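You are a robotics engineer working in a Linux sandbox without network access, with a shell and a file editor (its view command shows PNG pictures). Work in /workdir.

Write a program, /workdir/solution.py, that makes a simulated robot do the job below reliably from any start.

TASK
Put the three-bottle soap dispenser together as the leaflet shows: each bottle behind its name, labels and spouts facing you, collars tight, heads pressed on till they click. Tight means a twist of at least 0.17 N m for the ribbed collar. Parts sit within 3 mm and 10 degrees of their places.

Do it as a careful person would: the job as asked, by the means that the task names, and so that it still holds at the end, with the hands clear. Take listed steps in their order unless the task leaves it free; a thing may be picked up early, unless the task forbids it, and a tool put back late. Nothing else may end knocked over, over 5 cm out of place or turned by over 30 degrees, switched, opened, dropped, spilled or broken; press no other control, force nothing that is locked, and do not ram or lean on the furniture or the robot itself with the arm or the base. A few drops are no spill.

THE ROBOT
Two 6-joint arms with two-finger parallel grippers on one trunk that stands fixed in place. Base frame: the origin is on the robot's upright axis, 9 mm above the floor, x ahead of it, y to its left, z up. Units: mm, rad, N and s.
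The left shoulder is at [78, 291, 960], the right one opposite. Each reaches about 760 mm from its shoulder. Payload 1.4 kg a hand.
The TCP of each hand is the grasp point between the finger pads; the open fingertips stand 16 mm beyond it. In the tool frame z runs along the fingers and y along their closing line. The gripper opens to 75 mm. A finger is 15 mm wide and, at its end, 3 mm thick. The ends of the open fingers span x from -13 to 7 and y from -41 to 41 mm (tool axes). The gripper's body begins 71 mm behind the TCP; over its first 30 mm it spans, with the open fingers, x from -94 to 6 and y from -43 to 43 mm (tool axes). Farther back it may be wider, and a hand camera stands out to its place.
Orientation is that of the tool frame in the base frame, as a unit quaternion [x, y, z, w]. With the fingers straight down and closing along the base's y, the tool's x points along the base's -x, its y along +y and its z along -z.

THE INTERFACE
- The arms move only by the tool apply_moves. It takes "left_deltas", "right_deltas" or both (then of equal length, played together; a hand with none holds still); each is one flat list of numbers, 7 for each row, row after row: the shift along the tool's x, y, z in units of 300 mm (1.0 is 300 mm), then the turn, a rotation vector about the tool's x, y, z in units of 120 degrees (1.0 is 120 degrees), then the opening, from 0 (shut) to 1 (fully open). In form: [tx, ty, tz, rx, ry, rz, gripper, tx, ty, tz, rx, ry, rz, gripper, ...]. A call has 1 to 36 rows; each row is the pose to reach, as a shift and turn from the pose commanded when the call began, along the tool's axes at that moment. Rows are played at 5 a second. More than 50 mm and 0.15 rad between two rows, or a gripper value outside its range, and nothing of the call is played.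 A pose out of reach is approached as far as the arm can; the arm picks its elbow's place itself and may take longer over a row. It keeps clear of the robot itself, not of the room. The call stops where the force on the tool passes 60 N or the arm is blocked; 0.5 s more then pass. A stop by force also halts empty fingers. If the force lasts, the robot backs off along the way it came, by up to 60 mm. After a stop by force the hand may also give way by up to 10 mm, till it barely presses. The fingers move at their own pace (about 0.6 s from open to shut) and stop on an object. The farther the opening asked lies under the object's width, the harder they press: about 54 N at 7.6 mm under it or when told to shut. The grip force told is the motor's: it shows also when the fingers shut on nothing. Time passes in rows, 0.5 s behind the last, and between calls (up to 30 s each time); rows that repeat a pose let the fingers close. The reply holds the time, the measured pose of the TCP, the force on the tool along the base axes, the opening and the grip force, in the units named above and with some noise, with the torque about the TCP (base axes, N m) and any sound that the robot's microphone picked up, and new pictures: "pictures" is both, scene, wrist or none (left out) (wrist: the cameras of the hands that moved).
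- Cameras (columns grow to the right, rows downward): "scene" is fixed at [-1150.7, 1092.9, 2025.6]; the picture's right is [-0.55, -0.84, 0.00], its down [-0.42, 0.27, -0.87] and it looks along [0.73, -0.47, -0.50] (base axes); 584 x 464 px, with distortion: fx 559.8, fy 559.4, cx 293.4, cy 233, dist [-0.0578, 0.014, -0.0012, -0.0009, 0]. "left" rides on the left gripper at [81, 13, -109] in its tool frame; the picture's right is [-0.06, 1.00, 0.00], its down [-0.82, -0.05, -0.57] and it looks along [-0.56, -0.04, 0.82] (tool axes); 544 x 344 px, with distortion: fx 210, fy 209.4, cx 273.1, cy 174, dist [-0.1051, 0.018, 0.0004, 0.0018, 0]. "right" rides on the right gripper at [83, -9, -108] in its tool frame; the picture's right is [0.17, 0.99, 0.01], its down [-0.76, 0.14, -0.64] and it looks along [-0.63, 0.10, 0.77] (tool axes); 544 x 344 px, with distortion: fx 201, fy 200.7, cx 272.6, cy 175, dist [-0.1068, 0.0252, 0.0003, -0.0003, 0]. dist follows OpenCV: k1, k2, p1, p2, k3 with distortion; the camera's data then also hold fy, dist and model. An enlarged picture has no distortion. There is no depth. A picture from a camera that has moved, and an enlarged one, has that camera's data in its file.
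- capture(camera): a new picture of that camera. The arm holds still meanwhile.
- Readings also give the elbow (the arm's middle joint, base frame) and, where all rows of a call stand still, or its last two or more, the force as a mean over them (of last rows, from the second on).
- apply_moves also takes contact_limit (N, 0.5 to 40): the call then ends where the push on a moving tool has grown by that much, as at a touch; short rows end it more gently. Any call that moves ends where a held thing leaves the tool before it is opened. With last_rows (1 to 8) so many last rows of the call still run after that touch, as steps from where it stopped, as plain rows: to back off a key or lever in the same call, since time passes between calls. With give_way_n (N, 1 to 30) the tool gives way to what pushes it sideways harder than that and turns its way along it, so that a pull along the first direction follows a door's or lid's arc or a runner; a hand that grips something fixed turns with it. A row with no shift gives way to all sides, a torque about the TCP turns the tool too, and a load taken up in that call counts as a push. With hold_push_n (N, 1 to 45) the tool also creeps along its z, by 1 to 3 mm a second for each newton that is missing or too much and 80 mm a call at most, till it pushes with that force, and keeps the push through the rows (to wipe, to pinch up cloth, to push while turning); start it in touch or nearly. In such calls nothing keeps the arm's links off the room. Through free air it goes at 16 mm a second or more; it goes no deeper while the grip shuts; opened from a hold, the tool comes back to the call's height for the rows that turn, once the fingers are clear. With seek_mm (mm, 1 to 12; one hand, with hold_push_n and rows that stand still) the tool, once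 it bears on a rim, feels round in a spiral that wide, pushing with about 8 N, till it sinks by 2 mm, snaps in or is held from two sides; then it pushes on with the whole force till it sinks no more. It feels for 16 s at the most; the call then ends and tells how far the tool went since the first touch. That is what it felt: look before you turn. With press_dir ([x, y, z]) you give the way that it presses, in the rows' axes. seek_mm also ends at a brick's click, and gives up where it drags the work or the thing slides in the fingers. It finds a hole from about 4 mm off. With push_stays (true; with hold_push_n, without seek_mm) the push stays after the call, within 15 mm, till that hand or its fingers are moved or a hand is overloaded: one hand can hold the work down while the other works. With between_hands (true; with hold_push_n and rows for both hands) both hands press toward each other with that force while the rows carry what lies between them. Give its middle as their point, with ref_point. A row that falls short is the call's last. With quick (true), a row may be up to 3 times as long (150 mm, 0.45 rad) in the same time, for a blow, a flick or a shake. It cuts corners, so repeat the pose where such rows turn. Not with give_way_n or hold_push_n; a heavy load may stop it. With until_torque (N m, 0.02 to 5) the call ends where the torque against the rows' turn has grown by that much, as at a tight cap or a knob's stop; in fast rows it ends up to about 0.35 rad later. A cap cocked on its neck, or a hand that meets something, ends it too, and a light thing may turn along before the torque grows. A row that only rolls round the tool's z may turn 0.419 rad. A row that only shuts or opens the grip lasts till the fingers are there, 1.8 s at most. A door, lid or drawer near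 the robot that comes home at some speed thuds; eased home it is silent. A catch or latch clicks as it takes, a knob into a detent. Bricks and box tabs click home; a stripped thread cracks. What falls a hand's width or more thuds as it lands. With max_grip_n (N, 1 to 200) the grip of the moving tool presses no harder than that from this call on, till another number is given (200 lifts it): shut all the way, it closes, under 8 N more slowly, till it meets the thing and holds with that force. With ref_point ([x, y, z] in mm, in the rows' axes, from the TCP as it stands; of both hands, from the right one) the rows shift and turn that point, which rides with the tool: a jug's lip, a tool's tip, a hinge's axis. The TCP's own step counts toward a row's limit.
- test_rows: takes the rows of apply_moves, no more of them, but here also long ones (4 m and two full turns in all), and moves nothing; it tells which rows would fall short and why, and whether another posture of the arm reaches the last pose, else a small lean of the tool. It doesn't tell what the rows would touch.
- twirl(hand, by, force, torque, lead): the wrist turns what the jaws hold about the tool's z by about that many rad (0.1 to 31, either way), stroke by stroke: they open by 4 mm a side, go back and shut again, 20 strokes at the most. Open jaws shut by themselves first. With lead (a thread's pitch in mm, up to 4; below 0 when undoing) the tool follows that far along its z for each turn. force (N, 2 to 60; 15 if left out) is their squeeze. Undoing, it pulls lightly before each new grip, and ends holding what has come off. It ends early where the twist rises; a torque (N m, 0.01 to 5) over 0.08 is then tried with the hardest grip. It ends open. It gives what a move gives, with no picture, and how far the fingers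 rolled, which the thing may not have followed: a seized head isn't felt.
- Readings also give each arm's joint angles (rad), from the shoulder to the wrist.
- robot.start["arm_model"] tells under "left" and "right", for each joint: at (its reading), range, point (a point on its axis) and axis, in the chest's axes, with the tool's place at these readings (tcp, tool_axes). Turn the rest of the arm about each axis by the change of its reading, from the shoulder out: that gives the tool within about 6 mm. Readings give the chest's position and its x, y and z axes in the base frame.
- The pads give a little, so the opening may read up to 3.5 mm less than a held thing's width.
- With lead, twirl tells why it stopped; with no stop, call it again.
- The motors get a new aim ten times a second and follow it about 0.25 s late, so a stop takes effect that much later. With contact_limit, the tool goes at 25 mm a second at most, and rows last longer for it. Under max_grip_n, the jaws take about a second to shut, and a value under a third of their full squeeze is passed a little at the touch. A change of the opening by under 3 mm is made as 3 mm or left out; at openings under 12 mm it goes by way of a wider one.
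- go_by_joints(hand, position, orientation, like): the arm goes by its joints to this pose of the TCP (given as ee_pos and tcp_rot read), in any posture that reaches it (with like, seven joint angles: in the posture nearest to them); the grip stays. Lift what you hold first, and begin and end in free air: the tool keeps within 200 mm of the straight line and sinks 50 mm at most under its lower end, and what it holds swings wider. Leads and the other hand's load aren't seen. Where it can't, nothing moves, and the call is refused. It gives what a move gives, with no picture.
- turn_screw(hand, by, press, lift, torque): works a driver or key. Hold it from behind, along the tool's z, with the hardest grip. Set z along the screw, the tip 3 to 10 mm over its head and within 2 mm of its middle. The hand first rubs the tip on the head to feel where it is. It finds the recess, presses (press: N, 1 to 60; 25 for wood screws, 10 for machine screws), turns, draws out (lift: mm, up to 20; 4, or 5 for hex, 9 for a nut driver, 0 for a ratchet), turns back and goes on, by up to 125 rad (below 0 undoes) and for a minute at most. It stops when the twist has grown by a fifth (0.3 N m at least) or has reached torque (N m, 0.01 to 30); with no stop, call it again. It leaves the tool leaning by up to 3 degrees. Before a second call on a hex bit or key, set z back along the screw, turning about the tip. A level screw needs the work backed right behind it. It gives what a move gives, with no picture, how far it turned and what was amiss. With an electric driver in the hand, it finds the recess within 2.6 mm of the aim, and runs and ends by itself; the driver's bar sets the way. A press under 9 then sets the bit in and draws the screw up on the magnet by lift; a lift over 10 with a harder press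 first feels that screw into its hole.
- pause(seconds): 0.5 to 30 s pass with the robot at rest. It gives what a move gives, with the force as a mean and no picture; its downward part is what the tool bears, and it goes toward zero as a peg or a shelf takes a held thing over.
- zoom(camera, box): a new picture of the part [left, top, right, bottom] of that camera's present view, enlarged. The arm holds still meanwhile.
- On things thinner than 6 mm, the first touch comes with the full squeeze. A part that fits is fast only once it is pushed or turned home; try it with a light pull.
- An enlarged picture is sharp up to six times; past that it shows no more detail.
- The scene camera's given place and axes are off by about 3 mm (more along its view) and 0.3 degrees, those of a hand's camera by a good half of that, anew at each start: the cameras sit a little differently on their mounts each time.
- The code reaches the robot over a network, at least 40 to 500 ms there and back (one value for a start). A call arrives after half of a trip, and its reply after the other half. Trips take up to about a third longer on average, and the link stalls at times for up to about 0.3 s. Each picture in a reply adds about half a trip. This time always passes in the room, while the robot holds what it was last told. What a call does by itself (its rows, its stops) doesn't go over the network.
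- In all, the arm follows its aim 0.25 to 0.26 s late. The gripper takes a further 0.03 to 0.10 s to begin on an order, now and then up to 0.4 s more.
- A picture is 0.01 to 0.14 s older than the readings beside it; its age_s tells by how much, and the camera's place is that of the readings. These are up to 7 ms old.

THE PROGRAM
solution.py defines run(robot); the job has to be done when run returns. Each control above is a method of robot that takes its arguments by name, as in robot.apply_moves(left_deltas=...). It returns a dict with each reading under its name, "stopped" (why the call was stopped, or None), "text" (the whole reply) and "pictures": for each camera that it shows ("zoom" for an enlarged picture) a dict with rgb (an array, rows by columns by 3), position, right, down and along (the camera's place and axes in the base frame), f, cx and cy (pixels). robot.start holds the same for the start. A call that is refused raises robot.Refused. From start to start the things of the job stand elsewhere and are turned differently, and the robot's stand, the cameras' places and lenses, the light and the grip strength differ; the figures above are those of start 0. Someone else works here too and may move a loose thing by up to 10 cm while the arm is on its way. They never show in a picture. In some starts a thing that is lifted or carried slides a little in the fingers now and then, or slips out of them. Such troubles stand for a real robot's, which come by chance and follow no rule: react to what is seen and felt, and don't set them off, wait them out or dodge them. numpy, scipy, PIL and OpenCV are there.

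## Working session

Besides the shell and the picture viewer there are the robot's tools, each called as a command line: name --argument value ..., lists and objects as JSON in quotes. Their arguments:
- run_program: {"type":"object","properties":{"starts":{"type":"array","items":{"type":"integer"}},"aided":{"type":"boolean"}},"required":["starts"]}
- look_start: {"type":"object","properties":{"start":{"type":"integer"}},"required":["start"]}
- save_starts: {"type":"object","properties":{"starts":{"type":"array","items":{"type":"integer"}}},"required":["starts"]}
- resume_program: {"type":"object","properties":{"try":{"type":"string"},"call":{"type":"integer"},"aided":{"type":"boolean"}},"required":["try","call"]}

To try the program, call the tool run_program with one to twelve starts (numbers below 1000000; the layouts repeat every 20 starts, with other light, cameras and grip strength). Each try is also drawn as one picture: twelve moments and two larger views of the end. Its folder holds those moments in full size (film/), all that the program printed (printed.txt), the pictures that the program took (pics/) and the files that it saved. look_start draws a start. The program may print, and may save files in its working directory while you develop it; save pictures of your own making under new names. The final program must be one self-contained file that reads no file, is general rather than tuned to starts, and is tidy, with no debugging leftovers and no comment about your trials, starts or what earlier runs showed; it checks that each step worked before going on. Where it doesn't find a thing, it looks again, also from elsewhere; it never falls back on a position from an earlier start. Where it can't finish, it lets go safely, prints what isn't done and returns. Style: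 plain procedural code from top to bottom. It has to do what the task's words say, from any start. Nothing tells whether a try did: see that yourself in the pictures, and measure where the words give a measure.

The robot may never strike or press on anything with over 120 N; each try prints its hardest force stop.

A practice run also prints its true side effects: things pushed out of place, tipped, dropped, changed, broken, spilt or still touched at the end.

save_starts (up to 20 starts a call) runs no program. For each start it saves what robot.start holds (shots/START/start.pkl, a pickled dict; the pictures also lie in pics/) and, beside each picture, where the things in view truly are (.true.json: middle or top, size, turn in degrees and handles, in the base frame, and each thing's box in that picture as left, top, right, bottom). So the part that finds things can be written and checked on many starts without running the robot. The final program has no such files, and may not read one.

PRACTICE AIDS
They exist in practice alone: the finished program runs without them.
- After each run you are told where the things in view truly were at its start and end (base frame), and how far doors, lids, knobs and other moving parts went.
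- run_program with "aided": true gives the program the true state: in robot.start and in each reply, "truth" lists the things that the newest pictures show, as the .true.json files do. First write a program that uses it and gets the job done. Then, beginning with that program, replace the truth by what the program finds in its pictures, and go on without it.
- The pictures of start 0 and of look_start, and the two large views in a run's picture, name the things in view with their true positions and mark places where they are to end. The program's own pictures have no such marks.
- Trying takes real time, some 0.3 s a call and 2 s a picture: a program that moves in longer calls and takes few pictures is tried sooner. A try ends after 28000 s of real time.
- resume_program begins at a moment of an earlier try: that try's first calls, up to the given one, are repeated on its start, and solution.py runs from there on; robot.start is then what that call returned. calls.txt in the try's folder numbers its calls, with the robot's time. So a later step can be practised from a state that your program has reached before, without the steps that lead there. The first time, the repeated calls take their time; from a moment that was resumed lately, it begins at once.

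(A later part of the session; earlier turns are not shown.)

View /workdir/runs/015_start213/film.png

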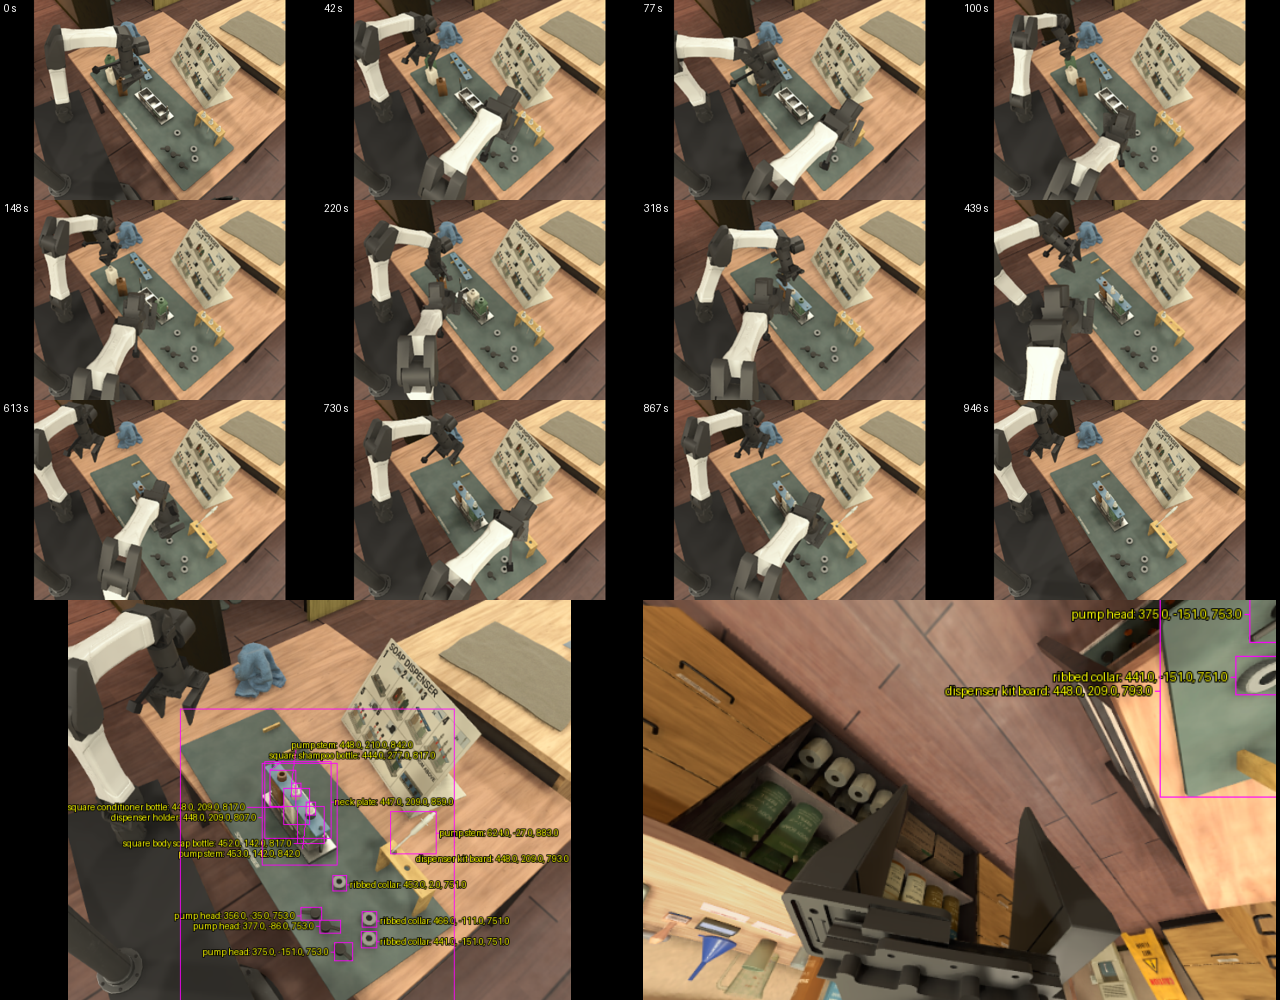

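```bash
cd /workdir && wc -l dev/*.py && cat dev/main.py
```

```text
    20 dev/all.py
    88 dev/ba2.py
    23 dev/ba3.py
    33 dev/ba4.py
     7 dev/build.py
    18 dev/cam.py
    15 dev/collect.py
    96 dev/dry.py
    83 dev/e0.py
   104 dev/e1.py
    36 dev/e2.py
    45 dev/e3.py
    31 dev/ea.py
     6 dev/ed.py
   207 dev/edges.py
    30 dev/exp0.py
    13 dev/exp1.py
    96 dev/fasten.py
    35 dev/geo.py
    60 dev/harness.py
   105 dev/kin.py
    21 dev/kit.py
    10 dev/lint.py
   109 dev/main.py
    15 dev/mont.py
   131 dev/move.py
   102 dev/off.py
     6 dev/off2.py
   145 dev/plan.py
    54 dev/replay.py
   251 dev/see.py
   137 dev/stock.py
    39 dev/survey.py
   239 dev/track.py
     8 dev/truth.py
   188 dev/work.py
  2606 total


def choose(kind, seat):
    """The part for a seat: of the bottles the one with its tag's colour, else the loose one that has given least trouble."""
    if kind == "bottle":
        if kind in missing():
            raise Failed("a bottle isn't found")
        if "tags" not in STATE:
            STATE["tags"] = read_tags()
        rank = (STATE["tags"] < STATE["tags"][SEATS.index(seat)]).sum()
        return sorted(of_kind(kind), key=lambda thing: thing["tint"][1])[rank]
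    loose = [thing for thing in of_kind(kind) if "seat" not in thing]
    if not loose:
        raise Failed(f"a {kind} isn't found")
    return min(loose, key=lambda thing: (np.linalg.norm(thing["T"][:2, 3] - [seat, 0]) > 30, thing.get("tries", 0), -thing["T"][0, 3]))


def mount(kind, seat):
    """Puts one part in its place and fastens it."""
    thing = next((thing for thing in of_kind(kind) if thing.get("seat") == seat), None)
    if thing is None:
        if kind in missing() or "lost" in STATE:
            take_stock(STATE.pop("lost", None))
        thing = choose(kind, seat)
        thing["tries"] = thing.get("tries", 0) + 1
        if kind == "bottle":
            find_label(thing)
        goal, views = fetch(thing, pose(p=(seat, 0, HOME[kind])))
        hand = thing["hand"]
        if kind in ("collar", "head"):
            goal[:2, 3] = stem_axis(seat, views)
        if kind == "bottle":
            read_labels(views[1::2])
            note('  signs', thing["signs"])  #dev
            if where(thing)[0, 0] < 0.7:
                raise Failed("the bottle's label isn't in front")
        insert(thing, goal)
        if kind == "head":
            press(thing, goal)
            thing["seat"] = seat
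        let_go(thing, goal)
        confirm(thing, hand, goal)
        thing["seat"] = seat
    if kind == "collar":
        tighten(thing)
    if kind == "head":
        aim_spout(thing)
    thing["done"] = True


def free_hands():
    """Puts back what a hand still holds, and lifts empty hands off the work."""
    for attempt in range(3):
        try:
            for thing in [thing for thing in THINGS if thing.get("hand")]:
                hand, over = thing["hand"], raised(thing["T"], 0.9 * LIFT[thing["kind"]])
                squeeze(hand, 0)
                if ARMS[hand]["width"] < 3:
                    lose(thing)
                    continue
                travel(hand, over @ inv(thing["grip"]))
                if attempt == 0:
                    measure_grip(thing, extent(thing["kind"], over))
                    settle(hand, over @ inv(thing["grip"]))
                set_down(thing, thing["T"])
            for hand, arm in ARMS.items():
                if gaps(hand_pose(hand), hand_balls(hand, arm["width"]), obstacles()).min() < 20:
                    play(hand, [arm["q"]])
                    squeeze(hand, arm["width"] / scale() + (14 if arm["opening"] == 0 else 0))
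                    play(hand, straight(hand, raised(hand_pose(hand), 45)))
            return
        except Failed as trouble:
            print("While freeing the hands:", trouble)


def run(robot):
    robot = Logged(robot)  #dev
    reset(robot)
    steps = [(kind, seat) for kind in COUNTS for seat in ((0.0,) if kind == "plate" else SEATS[::-1])]
    failures = dict.fromkeys(steps, 0)

    def undone():
        return [(kind, seat) for kind, seat in steps if not any(thing.get("done") and thing["seat"] == seat for thing in of_kind(kind))]

    def name(step):
        return f"{('left', 'middle', 'right')[SEATS.index(step[1])]} {step[0]}"

    try:
        begin()
        while undone() and failures[undone()[0]] < 6:
            step = undone()[0]
            checkpoint('STEP ' + name(step))  #dev
            try:
                mount(*step)
            except Failed as trouble:
                print(f"Trouble with the {name(step)}: {trouble}")
                note('TROUBLE', trouble)  #dev
                failures[step] += 1
                if sum(failures.values()) > 6: return  #dev
                free_hands()
        final()  #dev
        if not undone(): spout_test()  #dev
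        for hand in ARMS:
            park(hand)
    except Failed as trouble:
        print("Stopped:", trouble)
    except TimeCap: pass  #dev
    print("Not done: " + ", ".join(map(name, undone())) if undone() else "The dispenser is put together.")
    note('END', undone())  #dev
```

```bash
cd /workdir && cat dev/work.py
```

```text
# The height at which a part meets the dispenser, those at which it may catch on its way down, and the one at which it rests.
ENTRY = {"bottle": 48.0, "plate": 136.2, "stem": 136.2, "collar": 169.2, "head": 169.2}
LEDGES = {"bottle": [48.0], "plate": [136.2, 130.0], "stem": [62.0], "collar": [144.5], "head": [169.6]}
HOME = {"bottle": 14.4, "plate": 114.4, "stem": 31.2, "collar": 136.3, "head": 158.0}


def at_height(T, z):
    return raised(T, z - T[2, 3])


def watch(hand, point, tools):
    """Puts a hand where it sees a point from the front while the other hand works at these poses."""
    busy = [joints_for(other(hand), raised(tool, rise)) for tool in tools for rise in (0, 130)]

    def penalty(eyes):
        across, back, up = unit(eyes) @ tools[-1][:3, 1], unit(eyes)[:, 1], unit(eyes)[:, 2]
        return np.linalg.norm(eyes, axis=1) / 200 - 1.5 * np.abs(across) + 2 * (up - 0.5) ** 2 + 8 * np.maximum(back + 0.5, 0)

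    travel(hand, viewpoint(hand, point, (280, 350, 420, 500, 600, 700), busy, penalty), opening=80)


def take(thing, plan):
    """Finds a part again from above it and from round it, grips it and lifts it."""
    hand, kind = plan["hand"], thing["kind"]
    planned = thing["T"]
    travel(hand, raised(planned @ plan["tool"], 45), opening=plan["opening"])
    for doubt in (5, 2):
        views = look(hand, extent(kind, thing["T"]))
        find_again(thing, views, doubt)
        check_stock(views[0])
        tool = thing["T"] @ plan["tool"]
        if np.linalg.norm(between(planned, thing["T"]) / ([12] * 3 + [0.25] * 3)) > 1:
            raise Failed(f"the {kind} lies differently")
        miss = between(hand_pose(hand), tool)
        note('  miss', miss * [1, 1, 1, 57, 57, 57], ARMS[hand]["placed"])  #dev
        if np.linalg.norm(miss[:3]) > 1.5:
            settle(hand, tool)
    squeeze(hand, 0)
    width = ARMS[hand]["width"] / scale()
    note('  closed', round(width, 1), STATE["robot"].last[hand + "_finger_force"], p6(inv(hand_pose(hand)) @ tool))  #dev
    if not plan["width"] - 5 < width < plan["width"] + 3:
        raise Failed(f"the {kind} isn't gripped")
    thing.update(hand=hand, grip=inv(hand_pose(hand)) @ thing["T"], width=width)
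    ARMS[hand]["doubt"] = 1.0
    # A leaning hand draws back as it pulls upward, which would wedge a part in its seat.
    start = pose(p=2.5 * tool[:3, 2] * [1, 1, 0]) @ hand_pose(hand)
    play(hand, straight(hand, raised(start, LIFT[kind]), start=start))


def let_go(thing, T):
    """Leaves a part at this pose and draws the hand away upward."""
    hand = thing.pop("hand")
    thing["T"] = T
    play(hand, [ARMS[hand]["q"]] * 2)
    squeeze(hand, thing["width"] + 14)
    ARMS[hand]["doubt"] = 1.0
    play(hand, straight(hand, raised(hand_pose(hand), 45)))


def set_down(thing, T):
    hand = thing["hand"]
    settle(hand, raised(T, 3) @ inv(thing["grip"]))
    play(hand, straight(hand, raised(T, -2) @ inv(thing["grip"]), 2))
    let_go(thing, at_height(pose(T[:3, :3], where(thing)[:3, 3]), T[2, 3]))


def fetch(thing, goal):
    """Brings a part over its goal, by way of a resting place if need be. Gives the goal as it is to be turned, and the views of it."""
    kind = thing["kind"]
    for _ in range(4):
        plan = plan_move(thing, goal)
        hand, to = plan["hand"], plan["to"]
        note('PLAN', kind, hand, 'cost %.2f lean %.1f' % (plan["cost"], plan["lean"]), plan["last"], p6(thing["T"]), p6(to))  #dev
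        if not np.isfinite(plan["cost"]):
            break
        watch(other(hand), to[:3, 3] * [1, 1, 0] + [0, 0, min(ENTRY[kind], 130) if plan["last"] else to[2, 3]], [thing["T"] @ plan["tool"], to @ plan["tool"]])
        take(thing, plan)
        over = at_height(to, ENTRY[kind] + 15) if plan["last"] else raised(to, 20)
        travel(hand, over @ inv(thing["grip"]))
        views = measure_grip(thing, extent(kind, over, raised(to, -25 if kind == "head" else 0)))
        if plan["last"]:
            return to, views
        set_down(thing, to)
        thing["rests"] = thing.get("rests", 0) + 1
    raise Failed(f"no way is found to move the {kind}")


def feel(thing, goal, radius):
    """Rubs the held part to and fro across its goal under a light push."""
    hand, here = thing["hand"], at_height(goal, where(thing)[2, 3])
    k, heading = np.arange(14), STATE["dice"].uniform(0, 2 * np.pi)
    sway = radius * np.sin(0.9 * k)
    steps = np.c_[sway * np.cos(heading + 0.25 * k), sway * np.sin(heading + 0.25 * k), np.zeros((14, 3)), 0.008 * radius * np.sin(1.4 * k)]
    path = joints_for(hand, np.array([shifted(here, step) @ inv(thing["grip"]) for step in steps]))
    tremor = 2.2 * FRICTION * STATE["dice"].choice([-1, 1], 6) * (-1.0) ** k[:, None]
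    play(hand, list(np.vstack([path + tremor, quiver(path[0])[4:]]) + bearing(hand, path[0], here[:3, 3], 2.0)))


def shove(thing, goal, most):
    """Presses the held part down harder and harder, up to a force or till it clicks, and eases off."""
    hand, here, clicks = thing["hand"], at_height(goal, where(thing)[2, 3]), STATE["clicks"]
    q = joints_for(hand, here @ inv(thing["grip"]))
    push = bearing(hand, q, here[:3, 3], 1.0)
    try:
        for force in range(8, most + 1, 7):
            play(hand, quiver(q + force * push)[4:], burst=7)
            note('  press', force, between(goal, where(thing)) * [1, 1, 1, 57, 57, 57], ARMS[hand]["width"], ARMS[hand]["force"])  #dev
            if STATE["clicks"] > clicks or here[2, 3] - where(thing)[2, 3] > 14 + 0.8 * force:
                break
        play(hand, [q + force * push / 2] + quiver(q + push)[4:], burst=7)
    except Failed as trouble:
        print("While pressing:", trouble)
    thing["clicked"] = STATE["clicks"] > clicks
    note('  shoved', thing["clicked"], between(goal, where(thing)) * [1, 1, 1, 57, 57, 57], ARMS[hand]["width"])  #dev


def sink(thing, goal, ledge, passed):
    """Lowers the held part to a height and pushes it past another. Where it catches, it feels about or comes down anew."""
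    hand, kind = thing["hand"], thing["kind"]
    for attempt in range(10):
        aim = at_height(pose(p=(*STATE["dice"].normal(0, 0.1 * attempt, 2), 0)) @ goal, ledge - 1.5)
        if attempt:
            settle(hand, at_height(aim, max(where(thing)[2, 3], ledge) + 3) @ inv(thing["grip"]))
            note('  hover', between(goal, where(thing)) * [1, 1, 1, 57, 57, 57])  #dev
        path = straight(hand, aim @ inv(thing["grip"]), max(1.5, (where(thing)[2, 3] - ledge) / 12))
        push = bearing(hand, path[-1], aim[:3, 3], 2.5)
        play(hand, path + [path[-1] + push * part for part in (0.3, 0.6, 1)])
        note('  down', ledge, between(at_height(goal, ledge), where(thing)) * [1, 1, 1, 57, 57, 57], ARMS[hand]["force"])  #dev
        if where(thing)[2, 3] > passed:
            feel(thing, aim, 1.5 + attempt % 3)
            note('  felt', ledge, between(at_height(goal, ledge), where(thing)) * [1, 1, 1, 57, 57, 57], ARMS[hand]["force"])  #dev
        if kind == "head":
            shove(thing, goal, 22)
        *aside, height = centre(kind, where(thing)) - centre(kind, at_height(goal, passed))
        if thing.get("clicked") or (height < 0 and np.hypot(*aside) < 6 - 0.2 * height):
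            return
        if attempt % 3 == 1:
            settle(hand, at_height(goal, max(where(thing)[2, 3], ledge) + 3) @ inv(thing["grip"]))
            measure_grip(thing, extent(kind, where(thing), goal))
    raise Failed(f"the {kind} doesn't go home")


def insert(thing, goal):
    kind, hand = thing["kind"], thing["hand"]
    over = at_height(goal, ENTRY[kind] + 3)
    for _ in range(3):
        settle(hand, over @ inv(thing["grip"]))
        note('  hover', between(over, where(thing)) * [1, 1, 1, 57, 57, 57])  #dev
        if np.linalg.norm(between(over, where(thing))[:3]) < 1.5:
            break
    for ledge in LEDGES[kind]:
        if where(thing)[2, 3] > ledge - 3:
            sink(thing, goal, ledge, ledge - (3.2 if kind == "head" else 2.5))
    if kind != "head":
        sink(thing, goal, HOME[kind], HOME[kind] + 1.5)


def confirm(thing, hand, goal):
    """Checks with both cameras, and in doubt also from elsewhere, that a part sits at its goal."""
    kind = thing["kind"]
    points = extent(kind, goal, raised(goal, 10))
    views = [view for arm in (hand, other(hand)) for view in look(arm, points) if ARMS[arm]["placed"]]
    for side in (0, -1, 1):
        if side or not views:
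            view = inspect(centre(kind, goal), lambda eyes: unit(eyes) @ [2 * side, 2, 0])
            views = views[-2:] + ([view, enlarge(view, points)] if view else [])
        T, quality = match(thing, views, goal, 2, free=True) if views else (goal, 0)
        off = np.linalg.norm(centre(kind, T) - centre(kind, goal))
        note('CONFIRM', kind, between(goal, T) * [1, 1, 1, 57, 57, 57], 'quality %.2f' % quality); tell(thing, T)  #dev
        if quality > 0.35 and off < (4.5 if kind == "collar" else 3) and T[:3, 2] @ goal[:3, 2] > np.cos(0.12):
            thing["T"] = pose(rot(2, between(goal, T)[5]) @ goal[:3, :3], goal[:3, 3])
            return
    if quality < 0.35 and "seat" not in thing:
        lose(thing)
    thing["T"] = T
    raise Failed(f"the {kind} isn't seen in its place")


def stem_axis(seat, views):
    """Where the top of a seat's stem truly stands."""
    stem = next(thing for thing in of_kind("stem") if thing.get("seat") == seat)
    T, quality = match(stem, views, stem["T"], 1.5)
    note('  stem', apply(T, (0, 0, 130)), 'quality %.2f' % quality); tell(stem, T)  #dev
    if quality > 0.35 and np.linalg.norm(apply(T, (0, 0, 130))[:2] - [seat, 0]) < 4:
        stem["T"] = T
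    return apply(stem["T"], (0, 0, 130))[:2]
```

```bash
cd /workdir && cat dev/move.py
```

```text
# How far each joint trails its command through friction, and how stiff it is (N mm per rad).
FRICTION = np.array([0.003, 0.014, 0.010, 0.010, 0.007, 0.008])
STIFFNESS = np.array([80e3, 75e3, 80e3, 10e3, 10e3, 10e3])


class Failed(Exception):
    """A step that has not worked."""


def call(name, **arguments):
    reply = getattr(STATE["robot"], name)(**arguments)
    if "left_ee_pos" in reply:
        take_readings(reply)
    STATE["clicks"] += any(sound in reply["text"].partition("heard")[2] for sound in ("snap", "click"))
    return reply


def divide(hand, path, pace):
    """Cuts a path of joint angles into rows."""
    rows = []
    for a, b in zip(path, path[1:]):
        rates = np.array([jacobian(hand, q) @ (b - a) for q in np.linspace(a, b, 3)])
        count = np.ceil(max(np.linalg.norm(rates[:, :3], axis=1).max() / pace, np.linalg.norm(rates[:, 3:], axis=1).max() / 0.135, 1))
        rows += list(np.linspace(a, b, int(count) + 1)[1:])
    return rows


def play(hand, path, opening=None, burst=36, **options):
    """Commands the arm through a path of joint angles, so many rows a call, and gives the last reply."""
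    arm = ARMS[hand]
    if opening is not None:
        arm["opening"] = min(opening * scale() / 75, 1.0)
    rows = divide(hand, [arm["aim"], *path], 45)
    for begin in range(0, len(rows), burst):
        deltas, origin = [], inv(fk(hand, arm["aim"]))
        for q in rows[begin:begin + burst]:
            step = between(EYE, origin @ fk(hand, q))
            deltas += [*step[:3] / 300, *step[3:] / np.radians(120), arm["opening"]]
        reply = call("apply_moves", **{hand + "_deltas": [float(value) for value in deltas]}, **options)
        if reply["stopped"]:
            arm.update(aim=arm["q"], doubt=1.0)
            raise Failed(reply["stopped"])
        arm["aim"] = q
    return reply


def straight(hand, T, pace=10.0, start=None):
    """Joint angles along a straight way to a pose, each a little ahead so as to make up for friction."""
    start = hand_pose(hand) if start is None else start
    way = between(start, T)
    count = int(max(np.linalg.norm(way[:3]) / pace, np.linalg.norm(way[3:]) / 0.1)) + 1
    path = joints_for(hand, np.array([shifted(start, way * k / count) for k in range(count + 1)]))
    return list(np.clip(path[1:], LOW + 0.02, HIGH - 0.02) + FRICTION * np.tanh(np.diff(path, axis=0) / 0.0005))


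def quiver(q):
    """A fading tremor about some joint angles, after which friction leaves the joints right at them."""
    return [q + FRICTION * [1, 1, -1, 1, 1, 1] * size * (-1) ** k for k, size in enumerate(np.linspace(3, 1, 8))] + [q]


def settle(hand, T, path=None, **options):
    """Brings the tool to rest at a pose in free air, rising first or sinking last, and learns how far its command is off."""
    arm, q = ARMS[hand], joints_for(hand, T)
    if path is None:
        rise = 0.7 * (T - hand_pose(hand))[2, 3]
        corner = raised(hand_pose(hand) if rise > 0 else T, abs(rise))
        path = straight(hand, corner) + straight(hand, T, start=corner)
    play(hand, path + quiver(q), **options)
    arm["aim"] = q + arm["doubt"] * (arm["q"] - q)
    arm["doubt"] = max(arm["doubt"] / (1 + arm["doubt"]), 0.25)


def arm_shapes(hand, q, radius):
    T, points, _ = chain(hand, q)
    ends = [*points[1:5], T[:3, 3]]
    return [([rod(radius, -radius / 2, np.linalg.norm(b - a) / scale() + radius / 2)], to_kit(pose(Rotation.align_vectors(b - a, [0, 0, 1])[0].as_matrix(), a)))
            for a, b in zip(ends, ends[1:])]


def other(hand):
    return "left" if hand == "right" else "right"


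def travel(hand, T, **options):
    """Takes the tool to a pose: straight up as far as needed, across, and straight down."""
    arm = ARMS[hand]
    balls = np.vstack([hand_balls(hand, arm["width"])] + [part_balls(thing["kind"], thing["grip"]) for thing in THINGS if thing.get("hand") == hand])
    things = obstacles() + arm_shapes(other(hand), ARMS[other(hand)]["q"], 70)
    ways = []
    for height in range(0, 381, 30):
        ends = [raised(end, max(height - end[2, 3], 0)) for end in (hand_pose(hand), T)]
        across = list(np.clip(joints_for(hand, np.array(ends)), LOW + 0.02, HIGH - 0.02))
        room = gaps(np.array([hand_pose(hand, q) for q in across[:1] + divide(hand, across, 15)]), balls, things).min()
        ways.append((room, ends, across))
        if room > 22:
            break
    _, ends, across = max(ways, key=lambda way: way[0])
    if _ < 22: note('  TIGHT WAY', hand, _, ends[0][:3, 3], ends[1][:3, 3])  #dev
    arm["doubt"] = max(arm["doubt"], 0.7)
    settle(hand, T, straight(hand, ends[0], 30) + across + straight(hand, T, 25, ends[1]), **options)


def viewpoint(hand, point, distances, busy=(), penalty=lambda eyes: 0):
    """A free pose from which the hand's camera sees a point, clear of the other arm at the given joint angles."""
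    eye, sight = ARMS[hand]["mount"][:3, 3] / scale(), np.array([-np.sin(0.3), 0, np.cos(0.3)])
    tools = np.array([pose(facing(heading, lean), point) @ pose(p=-eye - distance * sight)
                      for heading in np.radians(np.arange(0, 360, 7.5)) for lean in np.arange(-0.3, 1.0, 0.1) for distance in distances])
    costs = strain(hand, tools) + penalty(tools[:, :3, :3] @ eye + tools[:, :3, 3] - point)
    things = obstacles() + [link for q in (ARMS[other(hand)]["q"], *busy) for link in arm_shapes(other(hand), q, 110)]
    able = np.isfinite(costs)
    costs[able] += np.maximum(40 - gaps(tools[able], hand_balls(hand, 75), things).min(-1), 0)
    return tools[costs.argmin()]


def park(hand):
    q = np.array([-0.7 * SIDE[hand], 0, 1.7, 1.3, 0, 0])
    if np.abs(ARMS[hand]["q"] - q).max() > 0.1:
        travel(hand, hand_pose(hand, q))


def bearing(hand, q, point, push, twist=0.0):
    """How much farther to command the joints so that the tool pushes down at a point (N) and twists clockwise (N m)."""
    J = jacobian(hand, q + joint_error(hand, q), to_base(pose(p=point))[:3, 3])
    return -(push * J[2] + 1000 * twist * J[5]) / STIFFNESS


def squeeze(hand, opening, force=200):
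    """Opens or shuts the fingers while the arm rests."""
    return play(hand, [ARMS[hand]["aim"]] * 3, opening, max_grip_n=force)
```

```bash
cd /workdir && cat dev/stock.py dev/fasten.py dev/harness.py
```

```text
# The parts in the leaflet's order, and the ways in which each may be found lying.
COUNTS = {"bottle": 3, "plate": 1, "stem": 3, "collar": 3, "head": 3}
RESTS = {
    "bottle": [EYE],
    "plate": [pose(p=(0, 0, 12))],
    "stem": [pose(p=(0, 0, 5))] + [pose(rot(2, a) @ rot(0, 0.1), (0, 0, 109)) @ pose(p=(0, 0, -105)) for a in np.arange(6) * np.pi / 3],
    "collar": [EYE],
    "head": [EYE],
}


def begin():
    """Calibrates the hands' cameras and finds the kit."""
    pictures = STATE["robot"].start["pictures"]
    for hand, arm in ARMS.items():
        view = make_view(pictures[hand])
        tips = to_pixels(view, apply(inv(camera_pose(view)) @ arm["read"], [(-5, -40, 0), (-5, 40, 0)]))
        calibrate_mount(hand, [pictures[hand]] + [zoom(hand, view, tip + [(-70, -45), (70, 45)]) for tip in tips])
    if find_kit(make_view(pictures["scene"]), camera_pose(pictures["scene"]), (4, 0.006)):
        return
    for swing in (0.0, 0.6):
        for hand, arm in ARMS.items():
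            play(hand, [np.array([-swing * SIDE[hand], 0, 1.4, 1.3, 0, 0])])
            scene, picture = (call("capture", camera=camera)["pictures"][camera] for camera in ("scene", hand))
            if find_kit(make_view(scene), camera_pose(scene), (4, 0.006)) or find_kit(make_view(picture, hand), true_pose(hand) @ arm["mount"], (8, 0.07)):
                return
    raise Failed("the kit isn't found")


def inspect(point, penalty):
    """A wide view of a point from the nearer hand, from a direction for which the penalty is low. None if the view can't be placed."""
    hand = "left" if to_base(pose(p=point))[1, 3] > 60 * np.sign(point[0]) else "right"
    if np.linalg.norm((hand_pose(other(hand))[:3, 3] - point)[:2]) < 330:
        park(other(hand))
    travel(hand, viewpoint(hand, point, (300, 350, 400), penalty=penalty), opening=80)
    view = look(hand)[0]
    note('inspect', hand, point, view["T"][:3, 3], ARMS[hand]["placed"])  #dev
    return view if ARMS[hand]["placed"] else None


def missing():
    return [kind for kind, count in COUNTS.items() if len(of_kind(kind)) < count]


def lose(thing):
    STATE["lost"] = where(thing)[:2, 3]
    THINGS[:] = [known for known in THINGS if known is not thing]
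    note('LOST', thing["kind"], STATE["lost"])  #dev


def discover(view, kind, rests, middle):
    """Adds the parts of a kind that a view shows round a place and that an enlarged picture bears out."""
    probe = {"kind": kind}
    guesses = [match(probe, [view], T, 4) for rest in rests for T in search(view, probe, rest, middle, (200, 200))]
    for T, quality in sorted(guesses, key=lambda guess: -guess[1])[:8]:
        inside = np.vstack([CORE[kind], 0.7 * extent(kind, EYE) + 0.3 * centre(kind, EYE)])
        room = gaps(T, np.c_[inside, np.zeros(len(inside))], [entry for entry in standing()[1:] if entry[0] is not RACK or kind != "stem"])
        if kind in missing() and quality > 0.35 and room.min() > 0 and shown(view, probe, T) > (0.35 if kind == "stem" else 0.7):
            views = [view, enlarge(view, extent(kind, T))]
            T, close = match(probe, views, T, 2)
            note('  candidate', kind, p6(T), 'quality %.2f %.2f' % (quality, close), tint(views[0], probe, T))  #dev
            if close > (0.62 if kind in ("bottle", "plate") else 0.5):
                THINGS.append({"kind": kind, "T": T, "tint": tint(view, probe, T)})
                read_labels(views[1:])
                tell(THINGS[-1])  #dev


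def take_stock(lost=None):
    """Looks where it has looked least, and first round the place of a lost part, till no part is missing."""
    grid = np.array([(x, y, z) for x in range(-510, 511, 30) for y in range(-240, 181, 30) for z in (10.0, 120.0)])
    need = np.where((np.abs(grid[:, :2]) < MAT[0]["high"][:2]).all(1) & (np.abs(grid[:, 0]) > 140), 1.0, 0.1)
    if lost is not None:
        need = 0.03 + np.exp(-np.sum((grid[:, :2] - lost) ** 2, 1) / 130 ** 2)
    near = np.exp(-np.sum((grid[:, None, :2] - grid[:, :2]) ** 2, -1) / 110 ** 2)
    for number in range(14):
        if not missing():
            return
        best, side = (near @ need).argmax(), STATE["dice"].normal(0, 0.15 * number, 2)
        spot = grid[best, :2]
        view = inspect(np.array([*spot, 40.0]), lambda eyes: unit(eyes) @ [*side, -3])
        need *= 1 - 0.5 * near[best]
        if view:
            for kind in missing():
                discover(view, kind, RESTS[kind][:1 if lost is None and number < 4 else None], spot)
            need[in_sight(view, grid, standing()) & (np.abs(grid[:, :2] - spot) < 180).all(1)] *= 0.15


def check_stock(view):
    """Forgets the loose parts that a view doesn't show where they were."""
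    for thing in [thing for thing in THINGS if "seat" not in thing and not thing.get("hand")]:
        T = thing["T"]
        if np.linalg.norm(view["T"][:3, 3] - T[:3, 3]) < 400 and shown(view, thing, T) > 0.9 and match(thing, [view], T, 3)[1] < 0.4:
            if match(thing, [view, enlarge(view, extent(thing["kind"], T))], T, 3)[1] < 0.4:
                lose(thing)
                raise Failed(f"a {thing['kind']} has been moved")


def find_label(thing):
    """Looks at a bottle from other sides till it is clear which face bears the label."""
    for attempt in range(5):
        unseen = np.flatnonzero(thing["signs"] == thing["signs"][0])
        if len(unseen) == 1:
            return
        normals = np.array([thing["T"][:3, :3] @ rot(2, k * np.pi / 2 + 0.3 * attempt * (-1) ** attempt) @ [0, -1, 0] for k in unseen])
        view = inspect(apply(thing["T"], (0, 0, 70)), lambda eyes: -8 * np.clip(unit(eyes) @ normals.T, 0, 0.5).sum(1) - 2 * unit(eyes)[:, 2])
        if view:
            views = [view, enlarge(view, extent("bottle", thing["T"]))]
            find_again(thing, views, 4)
            read_labels(views)
            note('  signs', thing["signs"]); tell(thing)  #dev


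def find_again(thing, views, doubt):
    T, quality = match(thing, views, thing["T"], doubt)
    note('  again', thing["kind"], between(thing["T"], T) * [1, 1, 1, 57, 57, 57], 'quality %.2f' % quality)  #dev
    if quality < 0.42:
        lose(thing)
        raise Failed(f"the {thing['kind']} isn't where it was")
    thing["T"] = T


def read_tags():
    """How red each seat's name tag is. A tag has the colour of the bottle that bears its name."""
    tags = [np.array([(x + dx, -30, z) for dx in range(-25, 26, 2) for z in range(26, 37, 2)], float) for x in SEATS]
    for x in (0, -80, 80):
        view = inspect(np.array([x, -30.0, 30]), lambda eyes: 6 * np.maximum(unit(eyes)[:, 1], -0.6))
        if view:
            close = enlarge(view, np.vstack(tags))
            colours = [colour(close, points, standing()) for points in tags]
            if all(seen is not None for seen in colours):
                redness = np.array([red - green for red, green, _ in colours])
                note('tags', redness, np.array(colours)[:, 1], [thing["tint"] for thing in of_kind("bottle")])  #dev
                if np.diff(np.sort(redness)).min() > 0.08:
                    return redness
    raise Failed("the name tags can't be told apart")


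# A collar's height when it is screwed home, its thread's pitch, and the twist to be read, of which the joints' friction may be 0.2 N m.
TIGHT_Z, LEAD, TWIST = 125.7, 3.0, 0.4


def plan_twist(thing):
    """The hand and the hold with which a collar is best screwed down, and the angle of one stroke."""
    tools, _ = holds("collar", 4)
    plans = []
    for hand in ARMS:
        costs = worst = hold_costs(hand, thing, at_height(thing["T"], TIGHT_Z), 4)
        for span in range(1, 23):
            worst = np.maximum(worst, np.roll(costs, -span, 0))
            plans.append((worst.min() + 60 / span, hand, tools[np.unravel_index(worst.argmin(), worst.shape)], span * 2 * np.pi / len(tools)))
    cost, *plan = min(plans, key=lambda entry: entry[0])
    note('TWIST PLAN', cost, plan[0], 'lean', np.arccos(-plan[1][2, 2]), np.degrees(plan[2]))  #dev
    if not np.isfinite(cost):
        raise Failed("no way is found to turn the collar")
    return plan


def swing(hand, T, tool, start, end, push):
    """Joint angles that take a hold round the axis of a part at T, from one angle to another."""
    angles = np.linspace(start, end, int(abs(end - start) / 0.12) + 2)
    path = joints_for(hand, np.array([T @ pose(rot(2, angle)) @ tool for angle in angles]))
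    return [q + FRICTION * np.tanh(step / 0.002) + bearing(hand, q, T[:3, 3], push) for q, step in zip(path[1:], np.diff(path, axis=0))]


def tighten(thing):
    """Screws a collar down in strokes, with a grip that slips once it is tight, till the full twist is felt twice running."""
    hand, tool, span = plan_twist(thing)
    top = pose(rot(2, span)) @ tool
    watch(other(hand), thing["T"][:3, 3], [thing["T"] @ pose(rot(2, part * span)) @ tool for part in (0, 1, 0.5)])
    travel(hand, raised(thing["T"] @ top, 45), opening=48)
    grip, twists = 20, [0.0]
    for number in range(int(32 / span) + 3):
        if number % 2 == 0:
            T, quality = match(thing, look(hand, extent("collar", thing["T"])), thing["T"], 1.0, free=True)
            note('  collar', T[:3, 3], 'expected', thing["T"][:3, 3], 'quality %.2f' % quality); tell(thing, T)  #dev
            if quality > 0.4:
                seen = np.clip(T[:3, 3] - [thing["seat"], 0, 0], (-2, -2, TIGHT_Z), (2, 2, HOME["collar"])) + [thing["seat"], 0, 0]
                thing["T"] = pose(thing["T"][:3, :3], (thing["T"][:3, 3] + 2 * seen) / 3)
        if np.linalg.norm(between(hand_pose(hand), thing["T"] @ top)[:3]) > 1.8:
            settle(hand, thing["T"] @ top)
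        squeeze(hand, 0, grip)
        if not 28 < ARMS[hand]["width"] / scale() < 37:
            raise Failed("the collar isn't gripped")
        pieces = 1 if thing["T"][2, 3] > TIGHT_Z + 4.5 else int(np.ceil(span / 0.9))
        for angle in np.linspace(span, 0, pieces + 1)[1:]:
            twists.append(play(hand, swing(hand, thing["T"], tool, angle + span / pieces, angle, 2.5))[hand + "_ft_torque"][2])
            thing["T"] = at_height(thing["T"], max(thing["T"][2, 3] - LEAD * span / pieces / (2 * np.pi), TIGHT_Z))
            note('  stroke %.2f' % ((number * span + span - angle) / 6.283), between(thing["T"], hand_pose(hand) @ inv(tool))[:3], ARMS[hand]["width"], STATE["robot"].last[hand + "_finger_force"], STATE["robot"].last[hand + "_ft_torque"], ARMS[hand]["force"])  #dev
            if min(twists[-2:]) >= TWIST:
                thing.update(hand=hand, width=34)
                let_go(thing, thing["T"])
                confirm(thing, hand, at_height(thing["T"], TIGHT_Z))
                return
        if min(twists[-2:]) > 0.22 or number * span > 24:
            grip = min(grip + 8, 44)
        play(hand, [ARMS[hand]["q"]] * 4, 48)
        settle(hand, thing["T"] @ top, swing(hand, thing["T"], tool, 0, span, 0))
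    raise Failed("the collar doesn't get tight")


def press(thing, goal):
    """Presses the held head onto its stem till it clicks."""
    for _ in range(3):
        if thing["clicked"]:
            return
        shove(thing, goal, 57)
    if not thing["clicked"]:
        raise Failed("the head doesn't click")


def aim_spout(thing):
    """Turns a head on its stem till its spout points to the front."""
    tools, _ = holds("head")
    for _ in range(4):
        goal = pose(p=thing["T"][:3, 3])
        yaw = between(goal, thing["T"])[5]
        if abs(yaw) < 0.1:
            return
        costs = {hand: hold_costs(hand, thing, thing["T"]) + hold_costs(hand, thing, goal) + own_costs("head") for hand in ARMS}
        hand = min(ARMS, key=lambda hand: costs[hand].min())
        tool = tools.reshape(-1, 4, 4)[costs[hand].argmin()]
        watch(other(hand), goal[:3, 3], [goal @ tool])
        travel(hand, raised(thing["T"] @ tool, 45), opening=44)
        look(hand)
        settle(hand, thing["T"] @ tool)
        squeeze(hand, 0, 25)
        settle(hand, goal @ tool, swing(hand, goal, tool, yaw, 0, 0))
        thing.update(hand=hand, width=26)
        let_go(thing, goal)
        confirm(thing, hand, goal)
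    raise Failed("the spout doesn't turn to the front")


import pickle, time, base64, zlib
np.set_printoptions(precision=2, suppress=True, linewidth=220)
T0 = time.time()
CAP = 78
class TimeCap(Exception): pass
class Logged:
    offline = False
    def __init__(self, robot):
        self.r = robot; self.Refused = robot.Refused; self.start = robot.start; self.n = 0
        self.f = open('log.pkl', 'wb'); self.put('start', {}, robot.start); self.last = robot.start; self.truth = robot.start.get('truth'); self.t = 0
    def put(self, name, kw, r):
        r = dict(r); r['pictures'] = {c: dict(p, rgb=cv2.imencode('.png', p['rgb'])[1].tobytes()) for c, p in r['pictures'].items()}
        pickle.dump((name, kw, r), self.f); self.f.flush()
    def __getattr__(self, name):
        def f(**kw):
            r = getattr(self.r, name)(**kw); self.n += 1; self.put(name, kw, r); self.last = r
            if r.get('truth'): self.truth = r['truth']
            self.t = r.get('time_s', self.t)
            if time.time() - T0 > CAP * 60: note('TIME CAP'); raise TimeCap()
            extra = [l for l in r['text'].split('\n') if not l.startswith(('left', 'right', 'chest', 'time_s', 'stops so far'))]
            if extra and name not in ('zoom', 'capture'): note('TEXT', name, extra)
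            return r
        return f
def note(*a):
    r = STATE.get('robot')
    print(f'[{r.n} {r.t:.0f}s {time.process_time():.0f}c {(time.time() - T0) / 60:.1f}m]', *a, file=open('notes.txt', 'a') if not r.offline else None)
def checkpoint(tag):
    r = STATE['robot']; note('CHECKPOINT', tag)
    if not r.offline: pickle.dump(({k: v for k, v in STATE.items() if k not in ('robot',)}, {h: {k: v for k, v in a.items() if k != 'views'} for h, a in ARMS.items()}, THINGS), open(f'cp_{r.n}.pkl', 'wb'))
def restore(robot):
    s, a, t = pickle.loads(zlib.decompress(base64.b64decode(CHECKPOINT)))
    STATE.update(s, robot=robot); ARMS.update(a); THINGS[:] = t
def p6(T): return np.r_[T[:3, 3], np.degrees(logm(T[:3, :3]))]
def true_parts(tr):
    out = []
    B = [t for t in tr if t['name'] == 'dispenser holder']
    if 'K' not in STATE and B: STATE['K'] = pose(rot(2, np.radians(B[0]['yaw'])), B[0]['centre'][:2] + [B[0]['foot_top_z'][0]])
    K = STATE.get('K', to_base(EYE))
    for t in tr:
        for n, c in (('bottle', (0, 0, 61)), ('plate', (0, 0, 3)), ('collar', (0, 0, 8)), ('head', (0, -10.5, 10.5)), ('stem', (0, 0, 68.75))):
            if t['name'].endswith(n) and t['name'].split()[0] in ('square', 'neck', 'ribbed', 'pump'):
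                T = pose(K[:3, :3].T @ rot(2, np.radians(t['yaw'])), apply(inv(K), t['centre']) / scale())
                out.append(dict(kind=n, T=T @ pose(p=-np.array(c)), name=t['name'], tilt=t['tilt'], c=c, at=T[:3, 3]))
    return out
def tell(thing, T=None):
    if not STATE['robot'].truth: return
    T = where(thing) if T is None else T
    c = [t for t in true_parts(STATE['robot'].truth) if t['kind'] == thing['kind']]
    if c:
        t = min(c, key=lambda t: np.linalg.norm(t['at'] - apply(T, t['c'])))
        note('      true', t['name'][-22:], p6(t['T'])[[0, 1, 2, 5]], 'tilt', t['tilt'], 'ERR', apply(T, t['c']) - t['at'], round(p6(inv(t['T']) @ T)[5], 1) if thing['kind'] in ('bottle', 'head', 'plate') else '')
def final():
    r = STATE['robot']
    if r.truth:
        call('capture', camera='scene')
        note('FINAL', ' | '.join('%s %s t%s' % (t['name'].split()[-2][:4] + t['kind'][:2], p6(t['T'])[[0, 1, 2, 5]].round(1), t['tilt']) for t in true_parts(r.truth)))
def spout_test():
    t = [t for t in of_kind('head') if t.get('done')][0]; t['T'] = t['T'] @ pose(rot(2, 0.3)); note('SPOUT TEST'); aim_spout(t)
```

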